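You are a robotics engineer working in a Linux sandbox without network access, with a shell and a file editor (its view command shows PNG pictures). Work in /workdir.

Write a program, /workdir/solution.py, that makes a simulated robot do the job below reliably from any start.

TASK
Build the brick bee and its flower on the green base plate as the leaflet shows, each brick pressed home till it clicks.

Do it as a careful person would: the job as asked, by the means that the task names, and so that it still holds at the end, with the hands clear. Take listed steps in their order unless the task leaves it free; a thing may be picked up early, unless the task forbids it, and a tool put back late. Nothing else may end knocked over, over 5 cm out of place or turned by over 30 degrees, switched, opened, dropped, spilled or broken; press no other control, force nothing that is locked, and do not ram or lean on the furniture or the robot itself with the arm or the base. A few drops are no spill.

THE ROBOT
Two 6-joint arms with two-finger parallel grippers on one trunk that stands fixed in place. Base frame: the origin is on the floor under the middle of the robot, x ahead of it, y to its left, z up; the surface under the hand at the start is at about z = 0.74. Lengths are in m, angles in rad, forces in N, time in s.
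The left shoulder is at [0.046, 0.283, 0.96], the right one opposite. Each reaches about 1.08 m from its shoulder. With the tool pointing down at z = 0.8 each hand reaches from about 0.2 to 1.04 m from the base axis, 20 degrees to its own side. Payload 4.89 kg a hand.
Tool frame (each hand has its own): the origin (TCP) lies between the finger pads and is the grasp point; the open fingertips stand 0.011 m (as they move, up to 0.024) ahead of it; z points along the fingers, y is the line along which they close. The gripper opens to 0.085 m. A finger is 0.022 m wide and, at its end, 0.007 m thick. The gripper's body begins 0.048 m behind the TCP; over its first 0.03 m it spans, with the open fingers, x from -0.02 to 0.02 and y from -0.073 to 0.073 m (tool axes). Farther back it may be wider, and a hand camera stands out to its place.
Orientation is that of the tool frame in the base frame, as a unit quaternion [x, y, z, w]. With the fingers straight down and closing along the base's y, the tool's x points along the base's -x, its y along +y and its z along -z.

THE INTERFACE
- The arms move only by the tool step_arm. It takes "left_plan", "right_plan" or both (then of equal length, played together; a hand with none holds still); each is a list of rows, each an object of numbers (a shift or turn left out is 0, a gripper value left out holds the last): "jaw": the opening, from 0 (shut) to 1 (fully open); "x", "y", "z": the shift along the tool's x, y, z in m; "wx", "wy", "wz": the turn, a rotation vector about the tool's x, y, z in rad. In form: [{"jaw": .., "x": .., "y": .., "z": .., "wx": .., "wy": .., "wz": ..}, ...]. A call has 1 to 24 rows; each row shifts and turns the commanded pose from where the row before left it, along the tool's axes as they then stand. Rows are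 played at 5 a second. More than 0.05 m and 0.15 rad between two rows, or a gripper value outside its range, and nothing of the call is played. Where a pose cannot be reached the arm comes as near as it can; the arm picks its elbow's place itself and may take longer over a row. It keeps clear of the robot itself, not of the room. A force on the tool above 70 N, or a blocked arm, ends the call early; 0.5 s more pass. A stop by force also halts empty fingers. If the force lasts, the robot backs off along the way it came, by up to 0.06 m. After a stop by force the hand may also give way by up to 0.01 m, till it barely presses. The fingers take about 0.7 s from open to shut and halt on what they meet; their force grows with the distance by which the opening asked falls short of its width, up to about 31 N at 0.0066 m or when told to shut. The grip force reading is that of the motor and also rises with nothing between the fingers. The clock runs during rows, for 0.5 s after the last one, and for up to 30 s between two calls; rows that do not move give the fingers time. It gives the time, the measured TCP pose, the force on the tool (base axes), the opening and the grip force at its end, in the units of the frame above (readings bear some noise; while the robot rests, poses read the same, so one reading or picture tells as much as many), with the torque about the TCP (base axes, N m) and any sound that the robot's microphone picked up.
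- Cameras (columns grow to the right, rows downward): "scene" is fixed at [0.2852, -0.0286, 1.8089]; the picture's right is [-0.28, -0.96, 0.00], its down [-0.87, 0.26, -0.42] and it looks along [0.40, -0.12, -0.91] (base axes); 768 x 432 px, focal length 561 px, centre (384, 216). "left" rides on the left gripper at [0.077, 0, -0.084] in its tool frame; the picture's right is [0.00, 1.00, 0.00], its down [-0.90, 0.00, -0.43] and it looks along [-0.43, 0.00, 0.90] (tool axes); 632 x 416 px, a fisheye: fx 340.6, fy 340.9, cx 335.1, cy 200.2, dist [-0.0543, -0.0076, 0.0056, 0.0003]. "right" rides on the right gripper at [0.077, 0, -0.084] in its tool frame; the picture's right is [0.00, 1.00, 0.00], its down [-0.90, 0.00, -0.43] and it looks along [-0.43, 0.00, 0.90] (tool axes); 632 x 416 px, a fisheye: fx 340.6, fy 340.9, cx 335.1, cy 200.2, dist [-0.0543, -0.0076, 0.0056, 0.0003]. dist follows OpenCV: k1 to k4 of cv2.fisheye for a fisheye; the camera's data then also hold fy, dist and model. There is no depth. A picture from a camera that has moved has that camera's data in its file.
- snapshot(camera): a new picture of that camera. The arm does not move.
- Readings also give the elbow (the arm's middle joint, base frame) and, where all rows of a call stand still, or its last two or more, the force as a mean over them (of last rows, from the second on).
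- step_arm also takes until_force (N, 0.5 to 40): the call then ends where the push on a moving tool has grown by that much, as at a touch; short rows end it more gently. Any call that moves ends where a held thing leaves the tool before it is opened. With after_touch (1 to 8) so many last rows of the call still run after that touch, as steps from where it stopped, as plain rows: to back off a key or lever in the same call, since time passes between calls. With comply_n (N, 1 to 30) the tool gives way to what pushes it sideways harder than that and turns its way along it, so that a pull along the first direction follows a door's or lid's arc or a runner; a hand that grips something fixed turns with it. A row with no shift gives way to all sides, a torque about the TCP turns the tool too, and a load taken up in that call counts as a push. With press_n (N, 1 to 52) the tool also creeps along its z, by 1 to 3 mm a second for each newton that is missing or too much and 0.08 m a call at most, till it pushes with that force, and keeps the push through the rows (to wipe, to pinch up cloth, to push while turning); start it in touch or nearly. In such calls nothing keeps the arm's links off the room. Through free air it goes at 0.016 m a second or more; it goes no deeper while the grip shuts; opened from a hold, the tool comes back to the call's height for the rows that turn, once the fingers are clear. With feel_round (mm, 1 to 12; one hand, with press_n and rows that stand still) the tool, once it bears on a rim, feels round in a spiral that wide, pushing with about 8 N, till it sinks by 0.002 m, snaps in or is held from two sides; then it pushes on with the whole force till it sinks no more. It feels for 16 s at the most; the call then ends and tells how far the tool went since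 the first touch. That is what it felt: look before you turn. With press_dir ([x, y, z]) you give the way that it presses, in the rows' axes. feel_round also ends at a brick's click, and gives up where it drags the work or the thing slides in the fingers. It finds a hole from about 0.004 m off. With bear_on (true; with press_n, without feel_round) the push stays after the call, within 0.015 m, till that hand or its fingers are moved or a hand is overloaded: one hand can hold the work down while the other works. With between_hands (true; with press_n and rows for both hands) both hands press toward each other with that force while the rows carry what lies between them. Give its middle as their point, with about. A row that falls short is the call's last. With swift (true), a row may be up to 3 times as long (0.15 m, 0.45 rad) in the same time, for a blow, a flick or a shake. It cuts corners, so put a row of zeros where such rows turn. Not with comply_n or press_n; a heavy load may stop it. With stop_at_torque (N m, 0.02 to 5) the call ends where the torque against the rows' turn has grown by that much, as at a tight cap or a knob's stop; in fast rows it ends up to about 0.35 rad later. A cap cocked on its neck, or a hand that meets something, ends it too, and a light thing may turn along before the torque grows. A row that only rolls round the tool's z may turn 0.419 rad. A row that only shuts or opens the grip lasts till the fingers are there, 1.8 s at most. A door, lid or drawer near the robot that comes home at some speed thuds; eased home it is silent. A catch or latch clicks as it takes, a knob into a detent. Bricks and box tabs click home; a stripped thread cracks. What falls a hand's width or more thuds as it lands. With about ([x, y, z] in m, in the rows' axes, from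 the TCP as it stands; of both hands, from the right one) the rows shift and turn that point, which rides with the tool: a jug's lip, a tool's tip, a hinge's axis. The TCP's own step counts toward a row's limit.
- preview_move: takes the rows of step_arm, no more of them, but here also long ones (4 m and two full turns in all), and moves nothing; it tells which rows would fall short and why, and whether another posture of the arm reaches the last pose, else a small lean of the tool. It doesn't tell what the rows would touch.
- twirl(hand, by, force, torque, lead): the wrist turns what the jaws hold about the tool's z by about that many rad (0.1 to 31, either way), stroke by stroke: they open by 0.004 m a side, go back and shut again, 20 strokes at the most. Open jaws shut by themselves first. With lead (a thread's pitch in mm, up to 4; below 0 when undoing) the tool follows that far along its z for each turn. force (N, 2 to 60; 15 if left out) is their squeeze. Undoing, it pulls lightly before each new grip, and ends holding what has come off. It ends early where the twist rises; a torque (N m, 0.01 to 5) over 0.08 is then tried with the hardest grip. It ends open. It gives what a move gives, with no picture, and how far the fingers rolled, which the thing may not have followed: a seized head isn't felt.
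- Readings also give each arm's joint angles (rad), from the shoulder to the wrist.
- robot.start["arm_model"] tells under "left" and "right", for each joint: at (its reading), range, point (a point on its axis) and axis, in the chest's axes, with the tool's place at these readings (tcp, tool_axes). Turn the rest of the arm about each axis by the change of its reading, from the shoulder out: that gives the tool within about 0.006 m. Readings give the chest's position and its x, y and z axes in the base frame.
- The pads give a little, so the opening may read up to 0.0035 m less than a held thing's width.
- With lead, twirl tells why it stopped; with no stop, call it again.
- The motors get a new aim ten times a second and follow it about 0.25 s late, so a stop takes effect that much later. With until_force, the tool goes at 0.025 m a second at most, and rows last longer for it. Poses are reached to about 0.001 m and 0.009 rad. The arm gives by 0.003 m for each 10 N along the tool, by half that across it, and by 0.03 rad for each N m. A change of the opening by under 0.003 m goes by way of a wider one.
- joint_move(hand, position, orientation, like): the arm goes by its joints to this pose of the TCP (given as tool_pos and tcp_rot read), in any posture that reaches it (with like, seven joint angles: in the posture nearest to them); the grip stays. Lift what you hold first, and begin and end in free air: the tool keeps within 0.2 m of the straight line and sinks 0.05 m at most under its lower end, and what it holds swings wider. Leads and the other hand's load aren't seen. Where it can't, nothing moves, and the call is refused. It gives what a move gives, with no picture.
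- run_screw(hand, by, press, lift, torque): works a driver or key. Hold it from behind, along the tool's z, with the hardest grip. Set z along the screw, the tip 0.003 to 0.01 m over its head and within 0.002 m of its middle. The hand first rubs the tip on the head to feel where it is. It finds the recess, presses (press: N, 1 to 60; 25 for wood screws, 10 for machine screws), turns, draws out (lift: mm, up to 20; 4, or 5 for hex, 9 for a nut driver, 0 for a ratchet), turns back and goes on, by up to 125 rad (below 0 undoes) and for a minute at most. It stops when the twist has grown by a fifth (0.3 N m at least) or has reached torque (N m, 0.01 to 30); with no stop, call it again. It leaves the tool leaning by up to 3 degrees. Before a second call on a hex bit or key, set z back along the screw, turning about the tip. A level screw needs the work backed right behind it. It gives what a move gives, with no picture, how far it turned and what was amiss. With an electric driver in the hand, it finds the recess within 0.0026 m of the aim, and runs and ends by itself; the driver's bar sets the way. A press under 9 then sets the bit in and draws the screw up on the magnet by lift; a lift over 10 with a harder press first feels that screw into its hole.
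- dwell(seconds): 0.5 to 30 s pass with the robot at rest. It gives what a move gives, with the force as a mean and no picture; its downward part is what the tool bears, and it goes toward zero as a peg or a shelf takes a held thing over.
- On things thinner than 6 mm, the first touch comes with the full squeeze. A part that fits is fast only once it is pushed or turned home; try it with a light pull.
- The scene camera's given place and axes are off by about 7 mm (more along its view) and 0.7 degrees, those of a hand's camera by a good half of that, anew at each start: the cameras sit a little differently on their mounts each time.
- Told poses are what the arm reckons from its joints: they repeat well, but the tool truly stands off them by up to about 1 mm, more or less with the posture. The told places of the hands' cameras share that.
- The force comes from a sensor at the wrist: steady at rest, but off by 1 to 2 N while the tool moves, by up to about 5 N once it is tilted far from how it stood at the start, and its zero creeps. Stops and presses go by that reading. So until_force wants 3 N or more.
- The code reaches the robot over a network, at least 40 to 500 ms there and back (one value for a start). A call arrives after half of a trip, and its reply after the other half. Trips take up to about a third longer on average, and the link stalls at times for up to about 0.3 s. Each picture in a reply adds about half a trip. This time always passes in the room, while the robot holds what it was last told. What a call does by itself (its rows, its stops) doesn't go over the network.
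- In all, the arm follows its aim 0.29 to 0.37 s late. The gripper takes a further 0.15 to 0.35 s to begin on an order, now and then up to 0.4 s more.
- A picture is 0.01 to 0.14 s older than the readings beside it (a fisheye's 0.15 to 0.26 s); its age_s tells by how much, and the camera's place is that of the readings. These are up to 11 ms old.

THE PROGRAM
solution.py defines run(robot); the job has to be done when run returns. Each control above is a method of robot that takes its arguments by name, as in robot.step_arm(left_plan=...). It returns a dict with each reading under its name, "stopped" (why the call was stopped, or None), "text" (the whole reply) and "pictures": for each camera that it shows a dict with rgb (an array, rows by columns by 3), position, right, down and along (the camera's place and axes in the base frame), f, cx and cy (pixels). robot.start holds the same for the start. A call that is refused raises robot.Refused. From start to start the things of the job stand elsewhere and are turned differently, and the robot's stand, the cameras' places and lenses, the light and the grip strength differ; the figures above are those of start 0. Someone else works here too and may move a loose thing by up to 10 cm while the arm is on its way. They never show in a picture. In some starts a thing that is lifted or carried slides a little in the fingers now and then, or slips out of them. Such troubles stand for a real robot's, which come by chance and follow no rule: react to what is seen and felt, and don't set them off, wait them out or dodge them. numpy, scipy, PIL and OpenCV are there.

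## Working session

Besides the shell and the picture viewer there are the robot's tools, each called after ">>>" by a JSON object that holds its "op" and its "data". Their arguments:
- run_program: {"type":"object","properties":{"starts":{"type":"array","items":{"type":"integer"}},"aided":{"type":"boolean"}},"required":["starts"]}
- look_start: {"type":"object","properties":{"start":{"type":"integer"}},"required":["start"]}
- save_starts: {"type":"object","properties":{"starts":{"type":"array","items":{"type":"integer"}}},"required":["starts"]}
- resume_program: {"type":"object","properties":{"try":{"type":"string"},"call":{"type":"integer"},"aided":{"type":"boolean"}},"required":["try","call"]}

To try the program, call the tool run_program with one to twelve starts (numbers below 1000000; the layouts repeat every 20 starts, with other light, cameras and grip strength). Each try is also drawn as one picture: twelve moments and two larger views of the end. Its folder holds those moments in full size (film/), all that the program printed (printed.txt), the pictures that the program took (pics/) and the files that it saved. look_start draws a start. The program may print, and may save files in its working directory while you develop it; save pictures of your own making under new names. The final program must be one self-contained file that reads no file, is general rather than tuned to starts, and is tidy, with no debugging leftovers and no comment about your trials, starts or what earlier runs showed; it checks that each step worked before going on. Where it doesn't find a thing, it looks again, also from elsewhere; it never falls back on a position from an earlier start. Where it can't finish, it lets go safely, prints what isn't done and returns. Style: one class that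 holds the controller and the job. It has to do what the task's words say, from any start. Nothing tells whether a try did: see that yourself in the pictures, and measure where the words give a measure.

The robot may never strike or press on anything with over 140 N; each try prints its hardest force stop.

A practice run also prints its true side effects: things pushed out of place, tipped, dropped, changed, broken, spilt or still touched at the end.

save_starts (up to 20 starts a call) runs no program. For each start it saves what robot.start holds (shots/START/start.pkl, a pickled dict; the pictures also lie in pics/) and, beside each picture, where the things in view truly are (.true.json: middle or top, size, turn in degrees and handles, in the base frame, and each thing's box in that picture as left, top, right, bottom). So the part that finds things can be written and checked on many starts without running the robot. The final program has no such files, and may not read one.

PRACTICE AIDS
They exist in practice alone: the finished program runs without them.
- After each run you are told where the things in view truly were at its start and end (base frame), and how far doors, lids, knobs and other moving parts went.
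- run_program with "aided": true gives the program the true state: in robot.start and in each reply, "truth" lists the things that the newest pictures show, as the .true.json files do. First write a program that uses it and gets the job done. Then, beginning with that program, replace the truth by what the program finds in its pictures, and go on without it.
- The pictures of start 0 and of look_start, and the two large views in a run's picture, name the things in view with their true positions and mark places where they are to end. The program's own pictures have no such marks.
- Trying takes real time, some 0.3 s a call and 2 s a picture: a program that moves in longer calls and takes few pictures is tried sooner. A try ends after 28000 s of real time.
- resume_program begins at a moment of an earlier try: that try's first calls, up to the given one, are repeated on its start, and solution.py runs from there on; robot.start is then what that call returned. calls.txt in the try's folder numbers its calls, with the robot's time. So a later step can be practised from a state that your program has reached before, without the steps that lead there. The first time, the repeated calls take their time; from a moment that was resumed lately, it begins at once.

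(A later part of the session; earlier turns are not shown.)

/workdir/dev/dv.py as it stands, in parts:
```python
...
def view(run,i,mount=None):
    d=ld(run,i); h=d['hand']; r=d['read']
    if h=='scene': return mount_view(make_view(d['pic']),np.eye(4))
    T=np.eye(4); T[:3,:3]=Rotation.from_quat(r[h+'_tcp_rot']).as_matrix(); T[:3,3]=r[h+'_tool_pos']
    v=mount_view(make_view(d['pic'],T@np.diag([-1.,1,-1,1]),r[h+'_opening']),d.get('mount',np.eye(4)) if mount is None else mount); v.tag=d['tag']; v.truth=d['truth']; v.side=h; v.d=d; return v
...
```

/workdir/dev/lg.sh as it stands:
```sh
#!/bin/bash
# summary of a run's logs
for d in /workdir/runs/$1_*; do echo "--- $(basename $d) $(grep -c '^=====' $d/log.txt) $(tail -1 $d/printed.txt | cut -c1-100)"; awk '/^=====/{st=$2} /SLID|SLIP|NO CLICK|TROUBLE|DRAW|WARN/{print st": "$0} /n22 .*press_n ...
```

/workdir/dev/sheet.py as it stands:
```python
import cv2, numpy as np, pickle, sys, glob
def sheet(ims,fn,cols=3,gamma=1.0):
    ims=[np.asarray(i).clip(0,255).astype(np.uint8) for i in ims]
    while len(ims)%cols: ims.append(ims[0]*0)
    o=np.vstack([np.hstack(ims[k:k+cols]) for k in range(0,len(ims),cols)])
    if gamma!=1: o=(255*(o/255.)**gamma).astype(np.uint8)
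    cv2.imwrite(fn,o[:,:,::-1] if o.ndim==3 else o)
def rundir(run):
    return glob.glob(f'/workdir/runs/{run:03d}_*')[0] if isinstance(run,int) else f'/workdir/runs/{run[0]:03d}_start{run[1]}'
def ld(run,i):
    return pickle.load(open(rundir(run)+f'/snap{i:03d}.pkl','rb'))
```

>>> {"op": "run_program", "data": {"starts": [2,4,6]}}

```text
start 2: the program ran to its end; ended at 507 s after 309 calls; force stops 0; side effects: none; picture: runs/014_start2/film.png
truly, at the start (base frame, m): green base plate middle [0.629, -0.11, 0.754], turned -89.0 degrees; black two-by-four brick middle [0.464, -0.188, 0.761], turned -87.0 degrees; black two-by-four brick middle [0.768, 0.141, 0.761], turned 176.0 degrees; light green round brick middle [0.738, -0.568, 0.752], turned 79.0 degrees; pink round brick middle [0.515, -0.388, 0.761], turned -110.0 degrees; black two-by-eight building plate middle [0.657, 0.265, 0.754], turned -167.0 degrees; yellow two-by-two brick middle [0.505, -0.102, 0.761], turned -134.0 degrees; black two-by-two brick middle [0.681, -0.487, 0.761], turned -139.0 degrees; yellow two-by-two brick middle [0.497, -0.011, 0.761], turned 27.0 degrees; brown two-by-two brick middle [0.623, -0.395, 0.761], turned -84.0 degrees; yellow two-by-two sloped brick middle [0.724, -0.303, 0.761], turned 77.0 degrees; black two-by-two brick middle [0.67, 0.151, 0.761], turned -23.0 degrees; yellow two-by-two brick middle [0.732, -0.212, 0.761], turned 178.0 degrees; brown two-by-two brick middle [0.751, -0.088, 0.761], turned 162.0 degrees; white two-by-six building plate middle [0.536, -0.274, 0.754], turned -63.0 degrees; white two-by-six building plate middle [0.508, 0.123, 0.754], turned -3.0 degrees
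truly, at the end (base frame, m): green base plate middle [0.627, -0.11, 0.754], turned -88.0 degrees; black two-by-four brick middle [0.626, -0.062, 0.767], turned 2.0 degrees; black two-by-four brick middle [0.628, -0.126, 0.767], turned -178.0 degrees; light green round brick middle [0.598, -0.175, 0.767], turned 2.0 degrees; pink round brick middle [0.598, -0.175, 0.786], turned -179.0 degrees; black two-by-eight building plate middle [0.662, 0.243, 0.754], turned -167.0 degrees; yellow two-by-two brick middle [0.505, -0.102, 0.761], turned -134.0 degrees; black two-by-two brick middle [0.681, -0.487, 0.761], turned -139.0 degrees; yellow two-by-two brick middle [0.497, -0.011, 0.761], turned 27.0 degrees; brown two-by-two brick middle [0.623, -0.395, 0.761], turned -84.0 degrees; yellow two-by-two sloped brick middle [0.724, -0.303, 0.761], turned 77.0 degrees; black two-by-two brick middle [0.67, 0.151, 0.761], turned -23.0 degrees; yellow two-by-two brick middle [0.732, -0.212, 0.761], turned 178.0 degrees; brown two-by-two brick middle [0.751, -0.088, 0.761], turned 162.0 degrees; white two-by-six building plate middle [0.536, -0.274, 0.754], turned -63.0 degrees; white two-by-six building plate middle [0.508, 0.123, 0.754], turned -3.0 degrees
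the black 2x8 plate does not go on

start 4: the program ran to its end; ended at 1243 s after 613 calls; force stops 0; side effects: none; picture: runs/014_start4/film.png
truly, at the start (base frame, m): green base plate middle [0.833, -0.016, 0.754], turned -153.0 degrees; black two-by-four brick middle [0.704, -0.331, 0.761], turned 107.0 degrees; black two-by-four brick middle [0.875, 0.358, 0.761], turned 117.0 degrees; light green round brick middle [0.632, -0.098, 0.761], turned 125.0 degrees; pink round brick middle [0.736, -0.489, 0.752], turned -105.0 degrees; black two-by-eight building plate middle [0.866, 0.147, 0.754], turned 37.0 degrees; yellow two-by-two brick middle [0.866, -0.318, 0.761], turned 179.0 degrees; black two-by-two brick middle [0.687, -0.168, 0.761], turned 170.0 degrees; yellow two-by-two brick middle [0.586, -0.017, 0.752], turned 169.0 degrees; brown two-by-two brick middle [0.691, -0.087, 0.761], turned 22.0 degrees; yellow two-by-two sloped brick middle [0.656, -0.406, 0.761], turned 169.0 degrees; black two-by-two brick middle [0.64, 0.157, 0.761], turned -8.0 degrees; yellow two-by-two brick middle [0.641, -0.02, 0.761], turned 102.0 degrees; brown two-by-two brick middle [0.591, 0.175, 0.752], turned 0.0 degrees; white two-by-six building plate middle [0.843, -0.247, 0.754], turned -3.0 degrees; white two-by-six building plate middle [0.697, 0.454, 0.745], turned 146.0 degrees
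truly, at the end (base frame, m): green base plate middle [0.814, 0.002, 0.754], turned -155.0 degrees; black two-by-four brick middle [0.857, 0.022, 0.767], turned 115.0 degrees; black two-by-four brick middle [0.8, -0.005, 0.767], turned 115.0 degrees; light green round brick middle [0.742, 0.003, 0.767], turned 115.0 degrees; pink round brick middle [0.743, 0.003, 0.786], turned -65.0 degrees; black two-by-eight building plate middle [0.829, 0.009, 0.78], turned 25.0 degrees; yellow two-by-two brick middle [0.814, 0.002, 0.812], turned -155.0 degrees; black two-by-two brick middle [0.843, 0.015, 0.793], turned -155.0 degrees; yellow two-by-two brick middle [0.814, 0.002, 0.793], turned -155.0 degrees; brown two-by-two brick middle [0.785, -0.011, 0.812], turned 25.0 degrees; yellow two-by-two sloped brick middle [0.872, 0.029, 0.812], turned 26.0 degrees; yellow two-by-two brick middle [0.872, 0.029, 0.793], turned 115.0 degrees; brown two-by-two brick middle [0.785, -0.012, 0.793], turned 25.0 degrees; white two-by-six building plate middle [0.814, 0.002, 0.825], turned -65.0 degrees; white two-by-six building plate middle [0.843, 0.015, 0.825], turned 115.0 degrees; black two-by-two building plate middle [0.843, 0.016, 0.831], turned 25.0 degrees
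done

start 6: the program ran to its end; ended at 1228 s after 611 calls; force stops 0; side effects: none; picture: runs/014_start6/film.png
truly, at the start (base frame, m): green base plate middle [0.682, 0.029, 0.754], turned -89.0 degrees; black two-by-four brick middle [0.506, -0.353, 0.76], turned -46.0 degrees; black two-by-four brick middle [0.587, 0.149, 0.761], turned 77.0 degrees; light green round brick middle [0.501, -0.25, 0.756], turned -173.0 degrees; pink round brick middle [0.767, -0.187, 0.761], turned 66.0 degrees; black two-by-eight building plate middle [0.782, 0.303, 0.754], turned -173.0 degrees; yellow two-by-two brick middle [0.729, -0.352, 0.761], turned 121.0 degrees; black two-by-two brick middle [0.774, -0.275, 0.761], turned -170.0 degrees; yellow two-by-two brick middle [0.676, 0.426, 0.761], turned -27.0 degrees; brown two-by-two brick middle [0.617, -0.336, 0.761], turned 5.0 degrees; yellow two-by-two sloped brick middle [0.549, -0.055, 0.761], turned 18.0 degrees; black two-by-two brick middle [0.762, 0.446, 0.761], turned -174.0 degrees; yellow two-by-two brick middle [0.805, -0.017, 0.761], turned 24.0 degrees; brown two-by-two brick middle [0.75, 0.196, 0.761], turned -179.0 degrees; white two-by-six building plate middle [0.707, -0.161, 0.754], turned 98.0 degrees; white two-by-six building plate middle [0.68, 0.318, 0.754], turned 82.0 degrees
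truly, at the end (base frame, m): green base plate middle [0.676, 0.03, 0.754], turned -89.0 degrees; black two-by-four brick middle [0.676, 0.046, 0.767], turned 1.0 degrees; black two-by-four brick middle [0.677, -0.018, 0.767], turned 1.0 degrees; light green round brick middle [0.707, 0.095, 0.767], turned 91.0 degrees; pink round brick middle [0.707, 0.095, 0.786], turned 1.0 degrees; black two-by-eight building plate middle [0.677, 0.014, 0.78], turned 91.0 degrees; yellow two-by-two brick middle [0.678, -0.034, 0.793], turned 1.0 degrees; black two-by-two brick middle [0.677, -0.002, 0.793], turned 91.0 degrees; brown two-by-two brick middle [0.676, 0.062, 0.793], turned -89.0 degrees; yellow two-by-two sloped brick middle [0.678, -0.034, 0.812], turned -89.0 degrees; black two-by-two brick middle [0.677, -0.002, 0.812], turned 1.0 degrees; yellow two-by-two brick middle [0.677, 0.03, 0.793], turned -89.0 degrees; brown two-by-two brick middle [0.676, 0.062, 0.812], turned 91.0 degrees; white two-by-six building plate middle [0.678, -0.002, 0.825], turned -179.0 degrees; white two-by-six building plate middle [0.677, 0.03, 0.825], turned 1.0 degrees; black two-by-two building plate middle [0.678, -0.002, 0.831], turned 1.0 degrees
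no black 1x1 round brick is to be found
```

```bash
cd /workdir; dev/lg.sh 013
```

```text
--- 013_*  grep: /workdir/runs/013_*/log.txt: No such file or directory
tail: cannot open '/workdir/runs/013_*/printed.txt' for reading: No such file or directory
awk: fatal: cannot open file `/workdir/runs/013_*/log.txt' for reading: No such file or directory
```

```bash
cd /workdir; sed -i 's|for d in /workdir/runs/\$1_\*|R=${1:-$(ls /workdir/runs \| tail -1 \| cut -c1-3)}; for d in /workdir/runs/${R}_*|' dev/lg.sh; dev/lg.sh; for s in 2 4 6; do grep STATE runs/014_start$s/log.txt | tail -1; done;  awk '/^===== 5 /{p=1} p' runs/014_start2/log.txt | grep -E "^[^ ]|until" | cut -c1-170; awk '/^===== 19 /{p=1} p' runs/014_start6/log.txt | grep -E "^[^ ]" | cut -c1-170; du -sh runs; df -h /workdir | tail -1
```

```text
--- 014_start2 5 the black 2x8 plate does not go on
1: held q 0.5998 <0.95 0.08 0.05 | 0.1 0.0 -0.7> free 0.6964 <0.97 0.98 0.58 | 3.1 -0.3 -0.7> SLID
1: wiggle
1: held q 0.3918 <0.45 -0.16 0.03 | -0.0 0.0 0.2> free 0.7467 <-0.65 0.32 3.36 | -0.5 -0.3 0.2> SLID
1: NO CLICK <0.64 0.26 -0.50 | -0.5 -0.6 0.0>
5: SLIPPED <656.70 265.90 814.60 | 1.1 -0.1 13.0>
5: TROUBLE
5: TROUBLE
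5: TROUBLE
5: TROUBLE
--- 014_start4 20 done
1: DRAW [-21.21 21.21 0.00]
1: DRAW [-14.14 14.14 0.00]
2: DRAW [-10.00 17.32 0.00]
7: wiggle
7: NO CLICK <-1.14 -0.02 -0.43 | 0.1 -0.2 -0.0>
9: wiggle
9: NO CLICK <-0.83 -0.17 -0.28 | 0.2 0.4 0.4>
11: wiggle
14: TROUBLE
16: wiggle
17: wiggle
17: NO CLICK <-0.68 -0.46 -0.06 | -0.2 0.1 0.4>
18: wiggle
19: wiggle
20: wiggle
--- 014_start6 20 no black 1x1 round brick is to be found
2: held q 0.1126 <-0.13 0.17 0.09 | 0.0 0.0 -0.5> free 0.5992 <1.22 -0.24 -2.46 | 0.2 -0.4 0.2> SLID
3: held q 0.5182 <-1.11 0.33 -0.02 | -0.0 -0.0 -1.5> free 0.6033 <-1.71 0.04 -0.75 | -1.2 -0.5 -3.1> SLID
7: wiggle
8: wiggle
9: held q 0.4767 <0.57 0.40 -0.18 | 0.0 0.0 0.1> free 0.5339 <-0.11 0.38 -1.76 | -0.1 -0.7 -0.2> SLID
10: wiggle
11: wiggle
13: wiggle
16: wiggle
17: wiggle
18: held q 0.5425 <0.36 0.28 -0.04 | -0.0 -0.1 0.1> free 0.66 <0.47 -0.58 0.67 | -1.9 -1.4 -1.2> SLID
18: wiggle
19: held q 0.3341 <-0.53 -0.17 0.05 | 0.0 -0.0 -0.0> free 0.4037 <-4.56 0.35 -8.03 | -0.0 -4.8 -0.0> SLID
19: wiggle
19: NO CLICK <-0.80 0.19 -4.93 | -0.2 0.3 -0.1>
19: wiggle
19: NO CLICK <0.64 -0.11 -4.68 | 0.1 -0.1 0.4>
19: held q 0.459 <-0.18 -0.03 0.01 | 0.0 0.0 0.0> free 0.5339 <3.41 -0.47 5.92 | -0.0 3.5 0.0> SLID
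19: wiggle
19: NO CLICK <-0.03 -0.20 0.93 | -0.3 0.3 -0.1>
19: TROUBLE
19: held q 0.4751 <-0.42 0.09 0.02 | 0.0 -0.0 -0.0> free 0.5372 <-2.21 0.30 -3.25 | 0.2 -0.3 -0.0> SLID
19: wiggle
STATE 162 cpu 37.35
STATE 605 cpu 100.7
STATE 566 cpu 101.1
===== 5 black 2x8 plate
STATE 162 cpu 37.35
examine black [131.51 38.38] -> black 2x8 plate 0.7572 922.7 <656.86 266.45 749.35 | 0.8 0.2 13.4> [('2x6 plate', 669)]
pick left True [0, 0] q 0.7703 moved <0.01 -0.09 -0.37 | -0.0 -0.4 -0.1>
   #170 t312.9 l n9 [0.6569, 0.2658, 0.7822] F [-0.2, 0.5, 0.8] o 0.0318 {'until_force': 6}  
gripped 0.0252 0.0254 <-0.21 0.25 -31.33 | -0.2 -0.0 0.4>
held q 0.8113 <0.25 0.37 0.28 | -0.0 -0.0 0.0> free 0.8122 <0.19 0.38 0.40 | -0.0 0.0 0.0> 
SLIPPED <656.70 265.90 814.60 | 1.1 -0.1 13.0>
TROUBLE
examine black [132.87 39.78] -> black 2x8 plate 0.2946 208.9 <662.45 244.84 746.59 | 2.1 -5.8 12.8> [('2x6 plate', 184)]
pick left True [0, 0] q 0.2293 moved <0.52 -1.01 -0.03 | -0.1 0.4 -0.2>
TROUBLE
examine black [133.09 39.76] -> black 2x8 plate 0.3061 235.4 <663.37 244.47 745.48 | 1.5 -5.8 12.7> [('2x6 plate', 168)]
pick left True [0, 0] q 0.2591 moved <0.20 0.53 0.14 | -0.0 0.0 -0.6>
TROUBLE
examine black [133.47 39.37] -> black 2x8 plate 0.3142 247.7 <663.74 244.52 745.28 | 1.1 -5.2 12.8> [('2x6 plate', 169)]
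pick left True [0, 0] q 0.2616 moved <-0.39 0.81 0.19 | 0.1 -0.1 -0.4>
TROUBLE
===== 19 black 1x1 round brick
STATE 469 cpu 88.49
examine black [21.68 21.68] -> black 1x1 round brick 0.6508 94.65 <608.58 63.50 748.48 | 0.2 -1.5 0.0> [('sloped brick', 44)]
pick left True [7, 23] q 0.453 moved <-0.14 -0.01 -0.01 | 0.0 0.0 -0.0>
gripped 0.0157 0.0157 <-0.19 -0.15 -32.73 | -0.2 -0.3 179.9>
held q 0.3341 <-0.53 -0.17 0.05 | 0.0 -0.0 -0.0> free 0.4037 <-4.56 0.35 -8.03 | -0.0 -4.8 -0.0> SLID
held q 0.4426 <0.33 -0.05 -0.01 | 0.0 0.0 0.0> free 0.4887 <2.96 -0.14 4.11 | 0.0 2.0 0.0> 
model q 0.5796 <-0.16 -0.06 0.09 | 0.0 0.0 0.0>
held q 0.5197 <0.00 -0.11 0.01 | 0.0 0.0 0.0> free 0.5285 <0.57 0.12 1.12 | 0.8 0.5 -0.0> 
model q 0.5952 <0.24 -0.05 -0.11 | 0.0 0.0 0.2>
OFF <-0.57 0.10 6.15 | 0.2 -0.0 -0.4>
STATE 485 cpu 92.47
held q 0.4285 <-0.03 0.47 0.01 | -0.0 -0.0 0.0> free 0.4708 <2.72 0.46 4.76 | -0.0 3.0 0.0> 
model q 0.6106 <-0.38 -0.08 0.23 | 0.0 0.0 -0.2>
NO CLICK <-0.80 0.19 -4.93 | -0.2 0.3 -0.1>
held q 0.4486 <0.22 0.03 0.00 | 0.0 -0.0 0.0> free 0.4579 <0.78 0.26 1.06 | 0.9 0.3 -0.0> 
model q 0.5837 <0.16 -0.06 -0.14 | 0.0 0.0 0.1>
OFF <0.25 -0.20 6.44 | -0.1 -0.3 0.3>
STATE 493 cpu 93.61
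held q 0.4468 <-0.03 0.05 0.00 | -0.0 0.0 -0.0> free 0.4967 <2.24 0.07 4.15 | 0.0 2.7 -0.0> 
model q 0.5819 <-0.23 -0.39 -0.26 | 0.0 0.0 -0.0>
NO CLICK <0.64 -0.11 -4.68 | 0.1 -0.1 0.4>
held q 0.459 <-0.18 -0.03 0.01 | 0.0 0.0 0.0> free 0.5339 <3.41 -0.47 5.92 | -0.0 3.5 0.0> SLID
model q 0.6091 <0.31 0.24 0.23 | 0.1 0.0 0.0>
OFF <0.12 -0.19 6.67 | -0.2 0.2 -0.2>
STATE 502 cpu 94.78
held q 0.4669 <-0.05 0.22 0.00 | 0.0 0.0 0.0> free 0.4758 <-0.14 0.42 0.03 | 0.5 0.4 0.0> 
model q 0.6127 <-0.17 -0.46 -0.06 | 0.0 0.0 -0.0>
NO CLICK <-0.03 -0.20 0.93 | -0.3 0.3 -0.1>
TROUBLE
examine black [20.38 17.56] -> black 1x1 round brick 0.6714 98.48 <592.77 473.53 740.13 | 0.7 -0.3 -0.0> [('sloped brick', 29)]
pick left True [0, 0] q 0.6596 moved <0.12 -0.18 -0.04 | 0.2 0.0 -0.0>
gripped 0.0157 0.0157 <-0.05 -0.28 -32.81 | -0.2 0.0 -179.7>
held q 0.4751 <-0.42 0.09 0.02 | 0.0 -0.0 -0.0> free 0.5372 <-2.21 0.30 -3.25 | 0.2 -0.3 -0.0> SLID
held q 0.4687 <-0.39 -0.23 0.01 | -0.0 -0.0 -0.0> free 0.4836 <-1.34 -0.27 -1.89 | -0.1 -1.6 -0.0> 
model q 0.5922 <-0.06 -0.58 -0.22 | 0.0 0.0 -0.1>
held q 0.5347 <0.21 0.39 -0.01 | 0.0 -0.0 0.0> free 0.5514 <0.36 0.67 -0.05 | 0.8 -0.6 0.0> 
model q 0.601 <-0.30 0.35 -0.01 | 0.0 0.0 0.0>
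OFF <-0.21 0.49 6.80 | -0.1 0.0 0.0>
STATE 560 cpu 101.1
===== 20 black 1x1 round brick
STATE 566 cpu 101.1
examine black [20.00 18.00] -> pink 2x2 brick 0.2593 51.22 <723.30 99.85 750.55 | 1.8 -22.3 2.2> [('sloped brick', 45)]
examine black [26.00 22.00] -> black sloped brick 0.2799 52.66 <611.73 64.92 746.73 | 0.6 -28.2 91.1> [('2x2 brick', 52)]
examine black [26.00 22.00] -> black 2x2 brick 0.2578 57.33 <610.06 81.63 749.23 | 1.5 -28.2 1.1> [('sloped brick', 42)]
examine black [23.47 15.42] -> pink 2x2 plate 0.2395 41.26 <711.38 97.42 750.16 | -1.7 -4.0 43.4> [('round brick', 31)]
1.8G	runs
/dev/vda        252G  3.3G   78G   4% /
```

View /workdir/runs/014_start4/film.png

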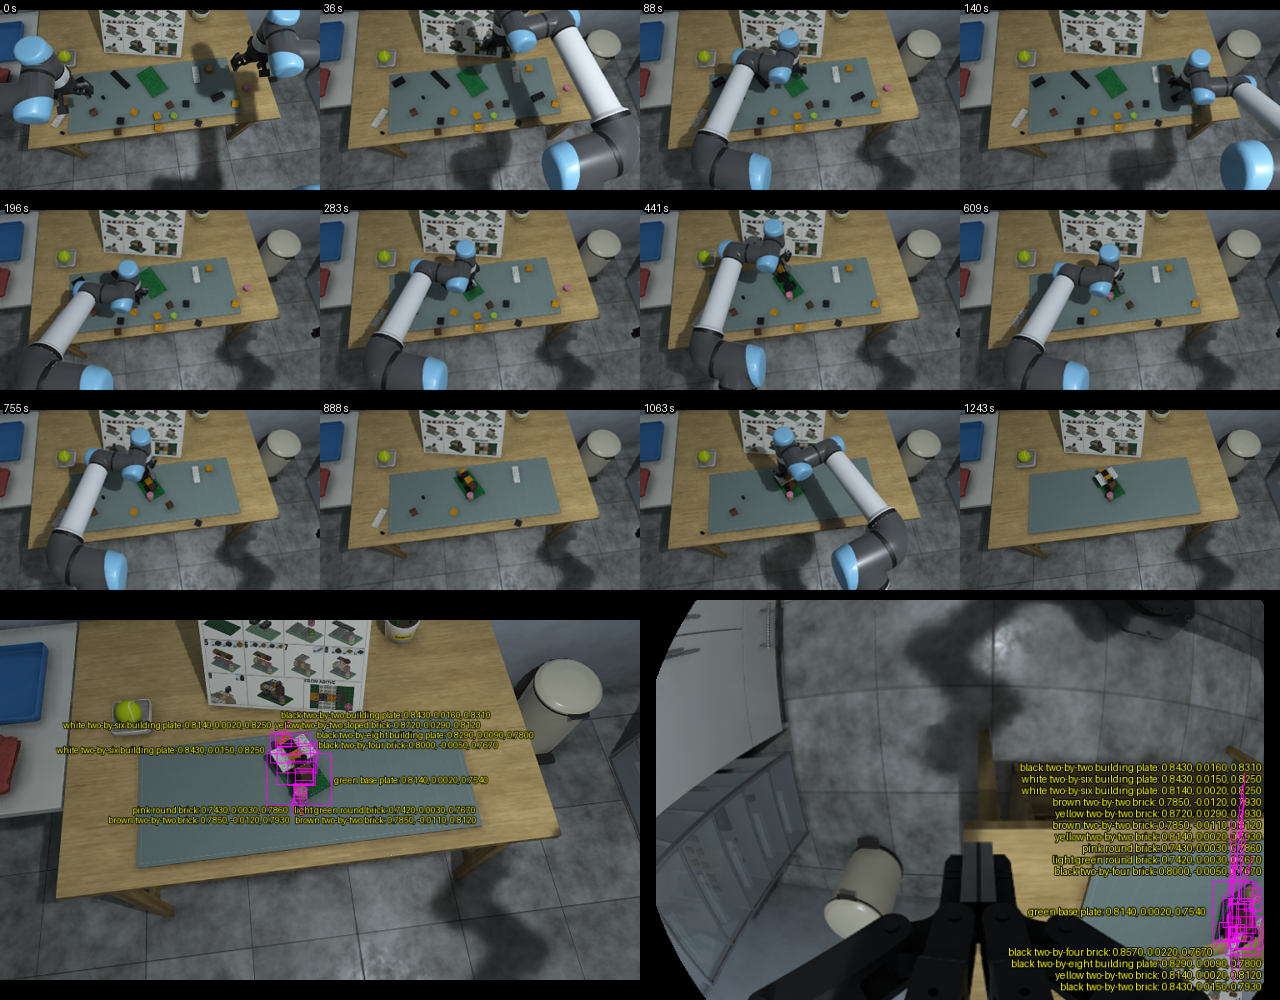

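```bash
cd /workdir/dev; awk '/^===== 5 /{p=1} p' ../runs/014_start2/log.txt | cut -c1-250 | sed -n 10,22p;  grep -B6 "0.2946" ../runs/014_start2/log.txt | grep snap; for n in 7 9 11 16 17 19; do awk -v n=$n '/^=====/{p=($2==n)} p' ../runs/014_start4/log.txt | grep -E "^=====|^OFF|press_n|NO CL|force.: 3" | sed -E "s/, 'press_dir[^}]*//; s/stopped in.*//" | cut -c1-130; done
```

```text
   #169 snap 54
pick left True [0, 0] q 0.7703 moved <0.01 -0.09 -0.37 | -0.0 -0.4 -0.1>
   #170 t312.9 l n9 [0.6569, 0.2658, 0.7822] F [-0.2, 0.5, 0.8] o 0.0318 {'until_force': 6}  
   #171 t314.3 l n3 [0.6571, 0.2656, 0.7802] F [0.3, 0.4, 0.6] o 0.0318   
   #172 t315.9 l n1 [0.6571, 0.2656, 0.7803] F [-0.1, 0.3, 0.8] o 0.0252   
gripped 0.0252 0.0254 <-0.21 0.25 -31.33 | -0.2 -0.0 0.4>
   #173 t317.5 l n4 [0.6566, 0.2657, 0.8149] F [0.3, 0.0, 0.6] o 0.0241   
   #174 snap 55
held q 0.8113 <0.25 0.37 0.28 | -0.0 -0.0 0.0> free 0.8122 <0.19 0.38 0.40 | -0.0 0.0 0.0> 
   #175 t318.5 l n19 [0.6567, 0.2659, 0.8146] F [-0.4, 0.5, 0.8] o 0.0  stopped in row 1 (left hand): the held thing left the tool; the commanded pose is now the measured one 
SLIPPED <656.70 265.90 814.60 | 1.1 -0.1 13.0>
TROUBLE
   #176 t319.9 l n3 [0.657, 0.2655, 0.9406] F [0.0, 0.5, 0.4] o 0.0   
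   #204 snap 68
   #206 snap 69
   #208 snap 70
===== 7 black 2x2 brick
OFF <0.44 -0.13 6.53 | 0.1 0.0 -0.1>
   #246 t500.4 l n6 [0.8438, 0.0201, 0.8158] F [0.5, -0.6, 1.1] o 0.0317 {'until_force': 3} 
   #247 t502.9 l n8 [0.8441, 0.02, 0.8157] F [-3.6, 1.2, 17.9] o 0.0317 {'press_n': 18.0}  
   #248 t508.3 l n22 [0.8435, 0.0189, 0.8146] F [0.9, -2.0, 4.4] o 0.0317 {'press_n': 5.0}  
   #249 t511.2 l n10 [0.8433, 0.019, 0.8117] F [-4.0, -2.1, 21.0] o 0.0317 {'press_n': 22.0}  
   #250 t513.3 l n6 [0.8435, 0.0197, 0.8116] F [0.4, -1.9, 2.3] o 0.0317 {'press_n': 2.0}  
NO CLICK <-1.14 -0.02 -0.43 | 0.1 -0.2 -0.0>
   #255 t520.3 l n6 [0.8433, 0.02, 0.8288] F [0.7, -0.5, 1.1] o 0.0 {'until_force': 3} 
   #256 t522.8 l n8 [0.843, 0.0199, 0.8284] F [-8.0, 3.6, 36.4] o 0.0 {'press_n': 36.5}  {'heard': 'click'}
   #257 t525.0 l n6 [0.8432, 0.0198, 0.8287] F [0.3, 0.1, 2.7] o 0.0 {'press_n': 2.5}  
===== 9 brown 2x2 brick
OFF <0.31 0.43 6.52 | 0.3 0.2 -0.1>
   #296 t597.8 l n6 [0.7856, -0.0108, 0.8171] F [0.5, 0.0, 1.0] o 0.0317 {'until_force': 3} 
   #297 t600.3 l n8 [0.7856, -0.011, 0.8169] F [-3.5, 1.1, 16.8] o 0.0317 {'press_n': 18.1}  
   #298 t605.6 l n22 [0.7849, -0.0124, 0.8156] F [-1.3, -1.2, 6.0] o 0.0317 {'press_n': 5.1}  
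   #299 t608.5 l n10 [0.7848, -0.0124, 0.8128] F [-4.5, -2.6, 21.6] o 0.0317 {'press_n': 22.1}  
   #300 t610.6 l n6 [0.7857, -0.0112, 0.8128] F [-1.6, -1.6, 3.0] o 0.0317 {'press_n': 2.1}  
NO CLICK <-0.83 -0.17 -0.28 | 0.2 0.4 0.4>
   #305 t618.0 l n6 [0.7854, -0.0104, 0.829] F [0.6, -0.6, 1.0] o 0.0 {'until_force': 3} 
   #306 t620.5 l n8 [0.7854, -0.0108, 0.828] F [-7.8, 3.8, 36.8] o 0.0 {'press_n': 36.6}  {'heard': 'click'}
   #307 t622.6 l n6 [0.7856, -0.0108, 0.8285] F [0.3, -0.1, 3.2] o 0.0 {'press_n': 2.6}  
===== 11 black 2x2 brick
OFF <-0.38 -0.08 5.94 | -0.1 0.2 -0.2>
   #364 t742.4 l n6 [0.8427, 0.0157, 0.8359] F [0.5, -0.5, 1.0] o 0.0317 {'until_force': 3} 
   #365 t744.9 l n8 [0.8428, 0.0155, 0.8357] F [-4.0, 0.4, 17.2] o 0.0317 {'press_n': 17.6}  
   #366 t750.3 l n22 [0.8425, 0.0149, 0.8343] F [-1.0, -1.9, 3.4] o 0.0317 {'press_n': 4.6}  
   #367 t753.2 l n10 [0.8426, 0.0149, 0.8314] F [-5.5, -0.7, 21.0] o 0.0317 {'press_n': 21.6}  {'heard': 'click'}
   #368 t755.3 l n6 [0.843, 0.016, 0.8316] F [0.2, -2.1, 0.1] o 0.0317 {'press_n': 1.6}  
===== 16 black 2x2 plate
OFF <0.19 0.06 6.09 | -0.1 0.2 -0.3>
   #510 t1023.3 r n6 [0.8453, 0.017, 0.861] F [-0.6, 0.1, 0.0] o 0.0253 {'until_force': 3} 
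   #511 t1025.8 r n8 [0.8455, 0.0171, 0.8605] F [-5.2, -2.6, 17.2] o 0.0253 {'press_n': 17.3}  
   #512 t1031.1 r n22 [0.8461, 0.0171, 0.8595] F [-2.7, -1.6, 4.4] o 0.0253 {'press_n': 4.3}  
   #513 t1034.0 r n10 [0.8462, 0.0167, 0.8564] F [-4.4, -1.6, 21.3] o 0.0253 {'press_n': 21.3}  {'heard': 'click'}
   #514 t1036.1 r n6 [0.8463, 0.0168, 0.8566] F [-1.3, -0.3, 1.8] o 0.0253 {'press_n': 1.3}  
===== 17 yellow 2x2 plate
OFF <-0.03 0.62 6.78 | 0.2 -0.1 -0.0>
   #530 t1064.2 r n6 [0.817, 0.002, 0.8625] F [-0.2, 0.5, -0.1] o 0.0253 {'until_force': 3} 
   #531 t1066.7 r n8 [0.8173, 0.0021, 0.8621] F [-4.2, -2.2, 16.6] o 0.0253 {'press_n': 17.2}  
   #532 t1072.0 r n22 [0.8169, 0.0013, 0.8604] F [-1.6, -1.6, 5.1] o 0.0253 {'press_n': 4.2}  
   #533 t1074.9 r n10 [0.8171, 0.0013, 0.8579] F [-5.4, -2.7, 20.5] o 0.0253 {'press_n': 21.2}  
   #534 t1077.0 r n6 [0.8172, 0.0015, 0.858] F [-1.4, 0.0, 1.9] o 0.0253 {'press_n': 1.2}  
NO CLICK <-0.68 -0.46 -0.06 | -0.2 0.1 0.4>
   #539 t1085.4 r n6 [0.8165, 0.0016, 0.8607] F [-0.5, 0.3, 0.0] o 0.0 {'until_force': 3} 
   #540 t1088.0 r n8 [0.8171, 0.0017, 0.8596] F [-8.5, -3.4, 35.2] o 0.0 {'press_n': 34.9}  {'heard': 'click'}
   #541 t1090.1 r n6 [0.8173, 0.0017, 0.8601] F [-0.6, 0.0, 1.8] o 0.0 {'press_n': 1.0}  
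===== 19 black 1x1 round brick
OFF <-0.28 0.37 6.45 | 0.1 -0.1 0.0>
   #583 t1174.0 l n6 [0.7969, -0.0158, 0.8745] F [0.0, 0.6, 1.4] o 0.0157 {'until_force': 3} 
   #584 t1176.5 l n8 [0.797, -0.0162, 0.8744] F [-2.1, 1.3, 12.8] o 0.0157 {'press_n': 12.9}  
   #585 t1181.8 l n22 [0.7965, -0.0161, 0.8716] F [-0.9, 0.2, 3.5] o 0.0157 {'press_n': 5.9}  
   #586 t1184.8 l n10 [0.7969, -0.0164, 0.8702] F [-3.0, -0.6, 17.5] o 0.0157 {'press_n': 16.9}  {'heard': 'click'}
   #587 t1186.9 l n6 [0.7969, -0.0161, 0.8703] F [0.3, -0.4, 1.4] o 0.0157 {'press_n': 2.9}  
```

```bash
cd /workdir/dev; python3 - <<'EOF'
from dv import *
ims=[view((14,2),i).rgb for i in (55,69,70)]
ims=[cv2.resize(i[40:380,120:520],None,fx=1.5,fy=1.5,interpolation=cv2.INTER_CUBIC) for i in ims]
sheet(ims,'../tmp/a.png',3,0.55)
EOF
for s in 2 4 6; do awk '/^=====/{n=$2} /^pick/{h=$2} /^OFF/{o=$0;k=0} /press_n/{k++; if(k==1&&o!=""){printf "%s %s %s %s\n", n,h,o,(/click/?"CLICK":"-")}}' ../runs/014_start$s/log.txt; done
```

```text
1 left OFF <-0.55 0.40 7.00 | -0.1 -0.1 0.1> -
2 left OFF <0.47 0.02 6.30 | 0.1 0.3 0.0> -
3 right OFF <1.07 0.28 6.31 | 0.2 -0.1 0.1> CLICK
4 right OFF <-0.24 0.27 6.18 | 0.0 -0.2 -0.2> CLICK
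1 left OFF <0.19 0.18 6.51 | 0.0 -0.1 -0.3> -
2 left OFF <-0.32 0.11 6.61 | 0.3 0.1 -0.0> -
3 left OFF <-0.08 0.28 6.73 | 0.2 0.1 0.1> CLICK
4 right OFF <-0.29 0.13 6.82 | -0.2 -0.1 0.3> CLICK
5 left OFF <0.01 0.03 6.09 | -0.2 0.2 -0.2> -
6 left OFF <-0.16 0.71 6.60 | -0.0 0.1 0.2> CLICK
7 left OFF <0.44 -0.13 6.53 | 0.1 0.0 -0.1> -
8 left OFF <0.02 0.25 6.21 | 0.0 0.0 -0.2> CLICK
9 left OFF <0.31 0.43 6.52 | 0.3 0.2 -0.1> -
10 left OFF <0.15 0.04 6.31 | -0.0 -0.0 -0.1> CLICK
11 left OFF <-0.38 -0.08 5.94 | -0.1 0.2 -0.2> -
12 right OFF <-0.27 -0.15 6.34 | -0.0 -0.2 -0.1> CLICK
13 right OFF <-0.40 0.32 6.29 | 0.2 -0.1 -0.1> CLICK
14 left OFF <-0.18 -0.14 5.95 | -0.2 -0.2 -0.1> CLICK
15 right OFF <0.40 -0.18 6.77 | -0.3 -0.1 0.2> -
16 right OFF <0.19 0.06 6.09 | -0.1 0.2 -0.3> -
17 right OFF <-0.03 0.62 6.78 | 0.2 -0.1 -0.0> -
18 left OFF <0.07 -0.10 5.99 | 0.2 -0.1 0.2> -
19 left OFF <-0.28 0.37 6.45 | 0.1 -0.1 0.0> -
20 left OFF <0.24 0.25 6.63 | -0.0 0.0 0.1> -
1 right OFF <-0.14 0.03 7.03 | 0.1 0.1 -0.1> -
2 right OFF <0.07 0.42 6.07 | 0.0 -0.1 -0.1> -
3 right OFF <0.01 0.15 6.77 | 0.1 -0.1 0.2> CLICK
4 right OFF <-0.06 -0.12 6.74 | 0.2 -0.2 0.1> CLICK
5 left OFF <0.34 0.19 7.06 | -0.1 0.0 -0.2> -
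6 right OFF <-0.37 -0.26 6.22 | 0.2 0.0 -0.2> CLICK
7 right OFF <0.40 -0.28 6.25 | -0.1 -0.2 -0.1> -
8 right OFF <-0.26 0.07 6.41 | -0.2 -0.2 -0.3> -
9 right OFF <-0.46 -0.13 6.18 | 0.2 0.1 0.3> CLICK
10 right OFF <0.52 0.41 6.40 | 0.0 -0.2 0.1> -
11 left OFF <0.05 0.30 6.99 | -0.1 -0.1 -0.3> -
12 left OFF <-0.04 -0.11 6.64 | -0.3 -0.1 -0.3> CLICK
13 left OFF <0.10 0.27 6.18 | -0.1 -0.2 -0.4> -
14 left OFF <-0.36 0.47 6.23 | 0.0 0.1 -0.1> CLICK
15 left OFF <-0.50 -0.53 6.43 | -0.2 0.1 0.1> CLICK
16 left OFF <0.08 -0.40 6.02 | -0.2 0.1 -0.1> -
17 left OFF <0.24 0.12 6.62 | 0.3 0.2 0.1> -
18 left OFF <0.39 0.17 6.65 | 0.1 -0.0 -0.1> -
19 left OFF <-0.57 0.10 6.15 | 0.2 -0.0 -0.4> -
19 left OFF <0.25 -0.20 6.44 | -0.1 -0.3 0.3> -
19 left OFF <0.12 -0.19 6.67 | -0.2 0.2 -0.2> -
19 left OFF <-0.21 0.49 6.80 | -0.1 0.0 0.0> -
```

View /workdir/tmp/a.png

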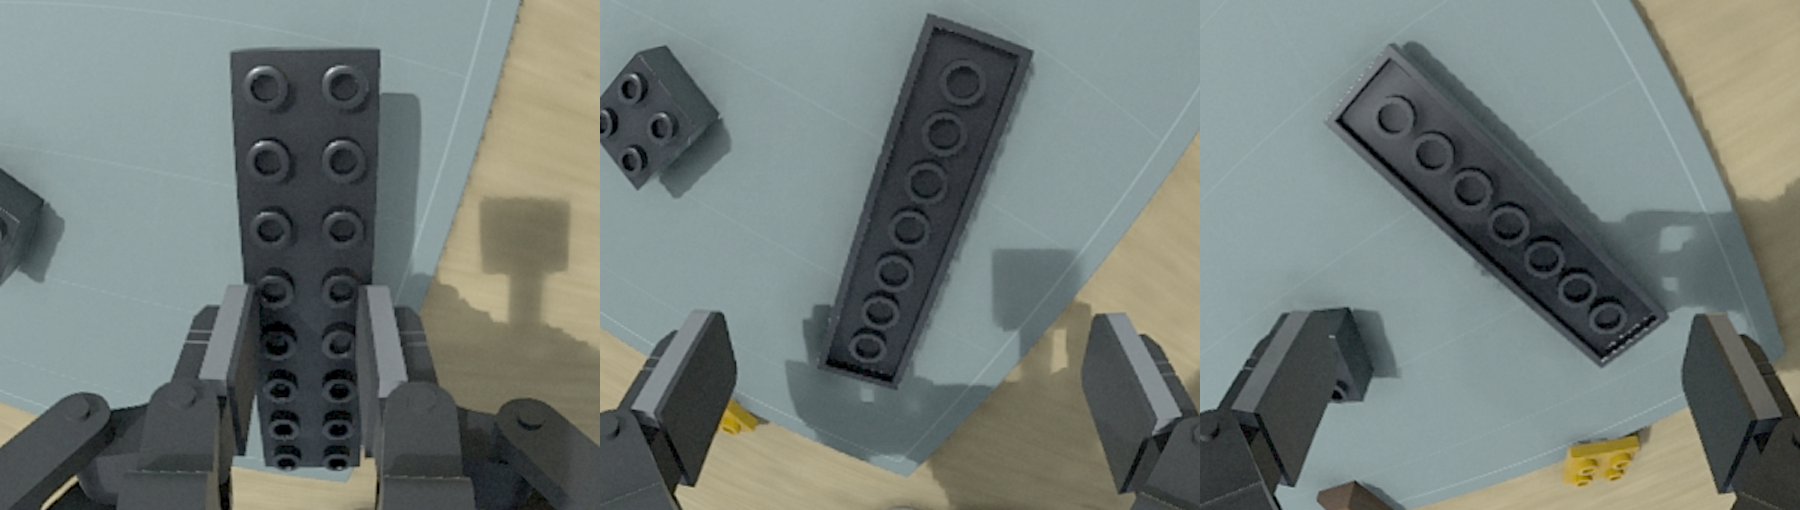

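```bash
cd /workdir; grep -A9 DRAW runs/014_start4/log.txt | sed -E "s/, 'press_dir[^}]*//; s/stopped in.*//" | cut -c1-130;  awk -v n=14 '/^=====/{p=($2==n)} p' runs/014_start4/log.txt | grep -E "^[^ ]" | head -8 | cut -c1-150; for n in 2 3 9 18; do awk -v n=$n '/^=====/{p=($2==n)} p' runs/014_start6/log.txt | grep -E "^held|^=" | cut -c1-150; done
```

```text
DRAW [-21.21 21.21 0.00]
   #54 t115.0 l n21 [0.4214, 0.5996, 1.0214] F [-0.2, -0.1, -0.4] o 0.0851   
   #55 t120.2 r n21 [0.836, -0.0163, 0.7912] F [-0.3, 0.0, -0.1] o 0.0   
   #56 t122.5 r n7 [0.8358, -0.0163, 0.7834] F [-0.4, -0.1, 1.0] o 0.0 {'until_force': 3} 
   #57 t125.0 r n8 [0.8358, -0.0162, 0.7834] F [-2.4, -1.2, 9.3] o 0.0 {'press_n': 8.0}  
   #58 t128.3 r n12 [0.816, 0.0027, 0.7833] F [2.7, -3.5, 8.2] o 0.0 {'press_n': 8}  
   #59 t130.1 r n4 [0.8146, 0.0041, 0.7835] F [1.4, -1.5, 2.2] o 0.0 {'press_n': 2.0}  
   #60 t132.2 r n6 [0.8066, 0.0063, 0.8347] F [0.3, 0.0, -0.4] o 0.0851   
   #61 snap 23
model q 0.6962 <-7.33 22.28 -0.34 | -0.0 0.0 0.0>
--
DRAW [-14.14 14.14 0.00]
   #77 t167.5 r n10 [0.8283, -0.0109, 0.7901] F [0.0, -0.2, 0.0] o 0.0   
   #78 t169.6 r n7 [0.8283, -0.0108, 0.7833] F [0.1, -0.1, 0.5] o 0.0 {'until_force': 3} 
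   #79 t172.1 r n8 [0.8283, -0.0108, 0.7833] F [-1.7, -0.7, 7.1] o 0.0 {'press_n': 8.0}  
   #80 t174.9 r n9 [0.816, 0.0024, 0.7832] F [3.6, -2.8, 7.2] o 0.0 {'press_n': 8}  
   #81 t176.6 r n4 [0.8149, 0.0037, 0.7832] F [2.1, -1.7, 2.4] o 0.0 {'press_n': 2.0}  
   #82 t178.7 r n6 [0.8084, 0.0032, 0.8339] F [0.2, -0.2, -0.4] o 0.0851   
   #83 snap 28
model q 0.6698 <-5.78 16.48 0.05 | -0.0 0.0 -0.1>
   #84 t184.8 r n21 [0.4189, -0.5988, 1.0217] F [0.0, -0.2, -0.3] o 0.0851   
--
DRAW [-10.00 17.32 0.00]
   #103 t224.1 l n18 [0.8694, 0.013, 0.8098] F [0.5, -0.3, 0.3] o 0.0   
   #104 t226.3 l n7 [0.8694, 0.013, 0.803] F [0.0, -0.3, 0.7] o 0.0 {'until_force': 3} 
   #105 t228.8 l n8 [0.8694, 0.013, 0.803] F [-2.5, 0.5, 8.6] o 0.0 {'press_n': 8.0}  
   #106 t231.5 l n9 [0.8603, 0.0286, 0.8026] F [3.5, -5.0, 7.0] o 0.0 {'press_n': 8}  
   #107 t233.2 l n4 [0.8598, 0.0298, 0.8028] F [1.2, -2.2, 2.5] o 0.0 {'press_n': 2.0}  
   #108 t235.8 l n8 [0.8116, 0.0098, 0.8345] F [0.1, -0.4, -0.3] o 0.0851   
   #109 snap 33
model q 0.7356 <0.44 -0.11 -0.55 | -0.0 0.0 0.1>
   #110 t239.3 l n10 [0.8841, 0.3543, 0.8189] F [0.3, -0.7, 0.2] o 0.0851   
===== 14 white 2x6 plate
STATE 410 cpu 75.77
examine white [91.89 34.21] -> white 2x6 plate 0.7837 707.5 <696.79 455.02 740.60 | 0.1 0.2 145.6> [('2x8 plate', 613)]
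pick left True [0, 0] q 0.7482 moved <0.32 0.31 -0.29 | -0.1 -0.0 -0.1>
gripped 0 0.0254 <0.17 0.11 -34.09 | 0.4 0.0 0.1>
TROUBLE
examine white [92.34 33.30] -> white 2x6 plate 0.7558 678.8 <697.20 457.03 740.00 | 0.2 -0.3 151.5> [('2x8 plate', 561)]
pick left True [0, 0] q 0.7567 moved <-0.02 0.19 -0.03 | -0.1 0.1 0.0>
===== 2 black 2x4 brick
held q 0.5353 <-0.31 0.27 -0.11 | 0.1 -0.1 -0.2> free 0.5617 <-0.17 1.02 -0.27 | 2.3 -0.6 -0.5> 
held q 0.1126 <-0.13 0.17 0.09 | 0.0 0.0 -0.5> free 0.5992 <1.22 -0.24 -2.46 | 0.2 -0.4 0.2> SLID
held q 0.5626 <-0.31 -0.15 0.08 | 0.0 0.1 0.0> free 0.5616 <-0.65 -0.07 -0.15 | 0.2 0.6 0.0> 
===== 3 light green round brick
held q 0.5182 <-1.11 0.33 -0.02 | -0.0 -0.0 -1.5> free 0.6033 <-1.71 0.04 -0.75 | -1.2 -0.5 -3.1> SLID
held q 0.4946 <-0.43 0.04 0.06 | -0.0 0.0 0.1> free 0.4991 <-0.99 0.01 -0.56 | -0.1 0.2 0.2> 
held q 0.5671 <0.23 -0.12 0.08 | -0.0 0.0 0.1> free 0.5602 <0.46 -0.24 0.53 | -0.4 0.4 0.2> 
===== 9 brown 2x2 brick
held q 0.6422 <-0.59 -0.06 -0.05 | 0.0 0.0 -0.0> free 0.6404 <-0.71 0.05 -0.17 | 0.4 0.2 -0.3> 
held q 0.4767 <0.57 0.40 -0.18 | 0.0 0.0 0.1> free 0.5339 <-0.11 0.38 -1.76 | -0.1 -0.7 -0.2> SLID
held q 0.5426 <0.23 -0.18 -0.11 | 0.0 0.0 0.2> free 0.5452 <-0.10 -0.11 -0.45 | 0.2 0.3 0.1> 
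===== 18 brown sloped brick
held q 0.5991 <-0.48 -0.04 -0.02 | -0.0 0.0 1.0> free 0.6055 <-0.30 -0.19 -0.52 | -0.4 0.4 0.9> 
held q 0.5167 <-0.32 0.13 -0.00 | -0.0 0.0 -0.3> free 0.5295 <-1.03 -0.47 0.49 | -1.2 0.8 -1.4> 
held q 0.5425 <0.36 0.28 -0.04 | -0.0 -0.1 0.1> free 0.66 <0.47 -0.58 0.67 | -1.9 -1.4 -1.2> SLID
```

```bash
cd /workdir; awk -v n=14 '/^=====/{p=($2==n)} p' runs/014_start4/log.txt | grep -B3 -A6 "^pick" | cut -c1-150; grep -h "^gripped 0.02" runs/014*/log.txt; ls runs/00[23]*/pics | head; ls tmp
```

```text
examine white [91.89 34.21] -> white 2x6 plate 0.7837 707.5 <696.79 455.02 740.60 | 0.1 0.2 145.6> [('2x8 plate', 613)]
   #416 t854.4 l n11 [0.6972, 0.4543, 0.7982] F [0.0, -0.4, 0.6] o 0.0328   
   #417 snap 116
pick left True [0, 0] q 0.7482 moved <0.32 0.31 -0.29 | -0.1 -0.0 -0.1>
   #418 t857.6 l n9 [0.6975, 0.4553, 0.7731] F [-0.2, 0.0, 0.9] o 0.0328 {'until_force': 6}  
   #419 t859.1 l n3 [0.6977, 0.4555, 0.772] F [0.3, -0.1, 0.7] o 0.0328   
   #420 t860.8 l n1 [0.6973, 0.4553, 0.7744] F [-1.3, -0.5, 6.4] o 0.0   
gripped 0 0.0254 <0.17 0.11 -34.09 | 0.4 0.0 0.1>
   #421 t863.0 l n1 [0.6972, 0.4553, 0.7744] F [0.1, 0.0, 0.4] o 0.0301   
   #422 t864.6 l n4 [0.6972, 0.4553, 0.7958] F [-0.1, -0.1, 0.3] o 0.0301   
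--
examine white [92.34 33.30] -> white 2x6 plate 0.7558 678.8 <697.20 457.03 740.00 | 0.2 -0.3 151.5> [('2x8 plate', 561)]
   #456 t922.5 l n10 [0.6967, 0.4567, 0.7972] F [0.2, 0.2, 0.1] o 0.0328   
   #457 snap 132
pick left True [0, 0] q 0.7567 moved <-0.02 0.19 -0.03 | -0.1 0.1 0.0>
   #458 t925.6 l n9 [0.6974, 0.4573, 0.7732] F [-0.1, -0.1, 0.5] o 0.0328 {'until_force': 6}  
   #459 t927.2 l n3 [0.6973, 0.4573, 0.7714] F [0.1, 0.2, -0.1] o 0.0328   
   #460 t928.9 l n1 [0.6973, 0.4573, 0.7714] F [0.2, 0.5, 0.3] o 0.0253   
gripped 0.0253 0.0254 <0.14 -0.32 -31.43 | -0.2 -0.2 -0.1>
   #461 t930.6 l n4 [0.6976, 0.4575, 0.8065] F [0.1, 0.0, 0.3] o 0.0253   
   #462 snap 133
gripped 0.0252 0.0254 <-0.21 0.25 -31.33 | -0.2 -0.0 0.4>
gripped 0.0253 0.0254 <-0.11 0.43 -31.74 | -0.1 0.2 179.8>
gripped 0.0253 0.0254 <0.14 -0.32 -31.43 | -0.2 -0.2 -0.1>
gripped 0.0253 0.0254 <-0.69 0.09 -31.29 | -0.1 0.4 -0.1>
gripped 0.0253 0.0254 <0.53 -0.15 -31.78 | 0.0 -0.1 -179.9>
gripped 0.0253 0.0254 <0.07 0.33 -31.65 | -0.1 -0.2 180.0>
gripped 0.0253 0.0254 <-0.48 -0.05 -31.50 | 0.1 -0.0 179.9>
gripped 0.0253 0.0254 <-0.41 0.16 -31.16 | -0.1 0.0 179.9>
gripped 0.0253 0.0254 <0.33 -0.02 -31.24 | -0.2 0.2 -179.9>
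gripped 0.0256 0.0254 <-0.12 0.07 -31.14 | 0.0 0.1 -179.8>
gripped 0.0253 0.0254 <0.34 -0.00 -31.75 | 0.2 0.1 179.8>
runs/002_start3/pics:
000_left.json
000_left.png
000_right.json
000_right.png
000_scene.json
000_scene.png

runs/003_start9/pics:
000_left.json
a.png
b.png
leaf0.png
leaf_0.png
leaf_1.png
leaf_2.png
leafpos.py
m0left.npy
m0right.npy
m11left.npy
m11right.npy
m13left.npy
m13right.npy
m14left.npy
m14right.npy
m15left.npy
m15right.npy
m18left.npy
m18right.npy
m1left.npy
m1right.npy
m3left.npy
m3right.npy
m7left.npy
m7right.npy
m9.npy
m9left.npy
m9right.npy
rect.py
sheet0.png
sheet1.png
sheet2.png
sheet3.png
truths.py
```

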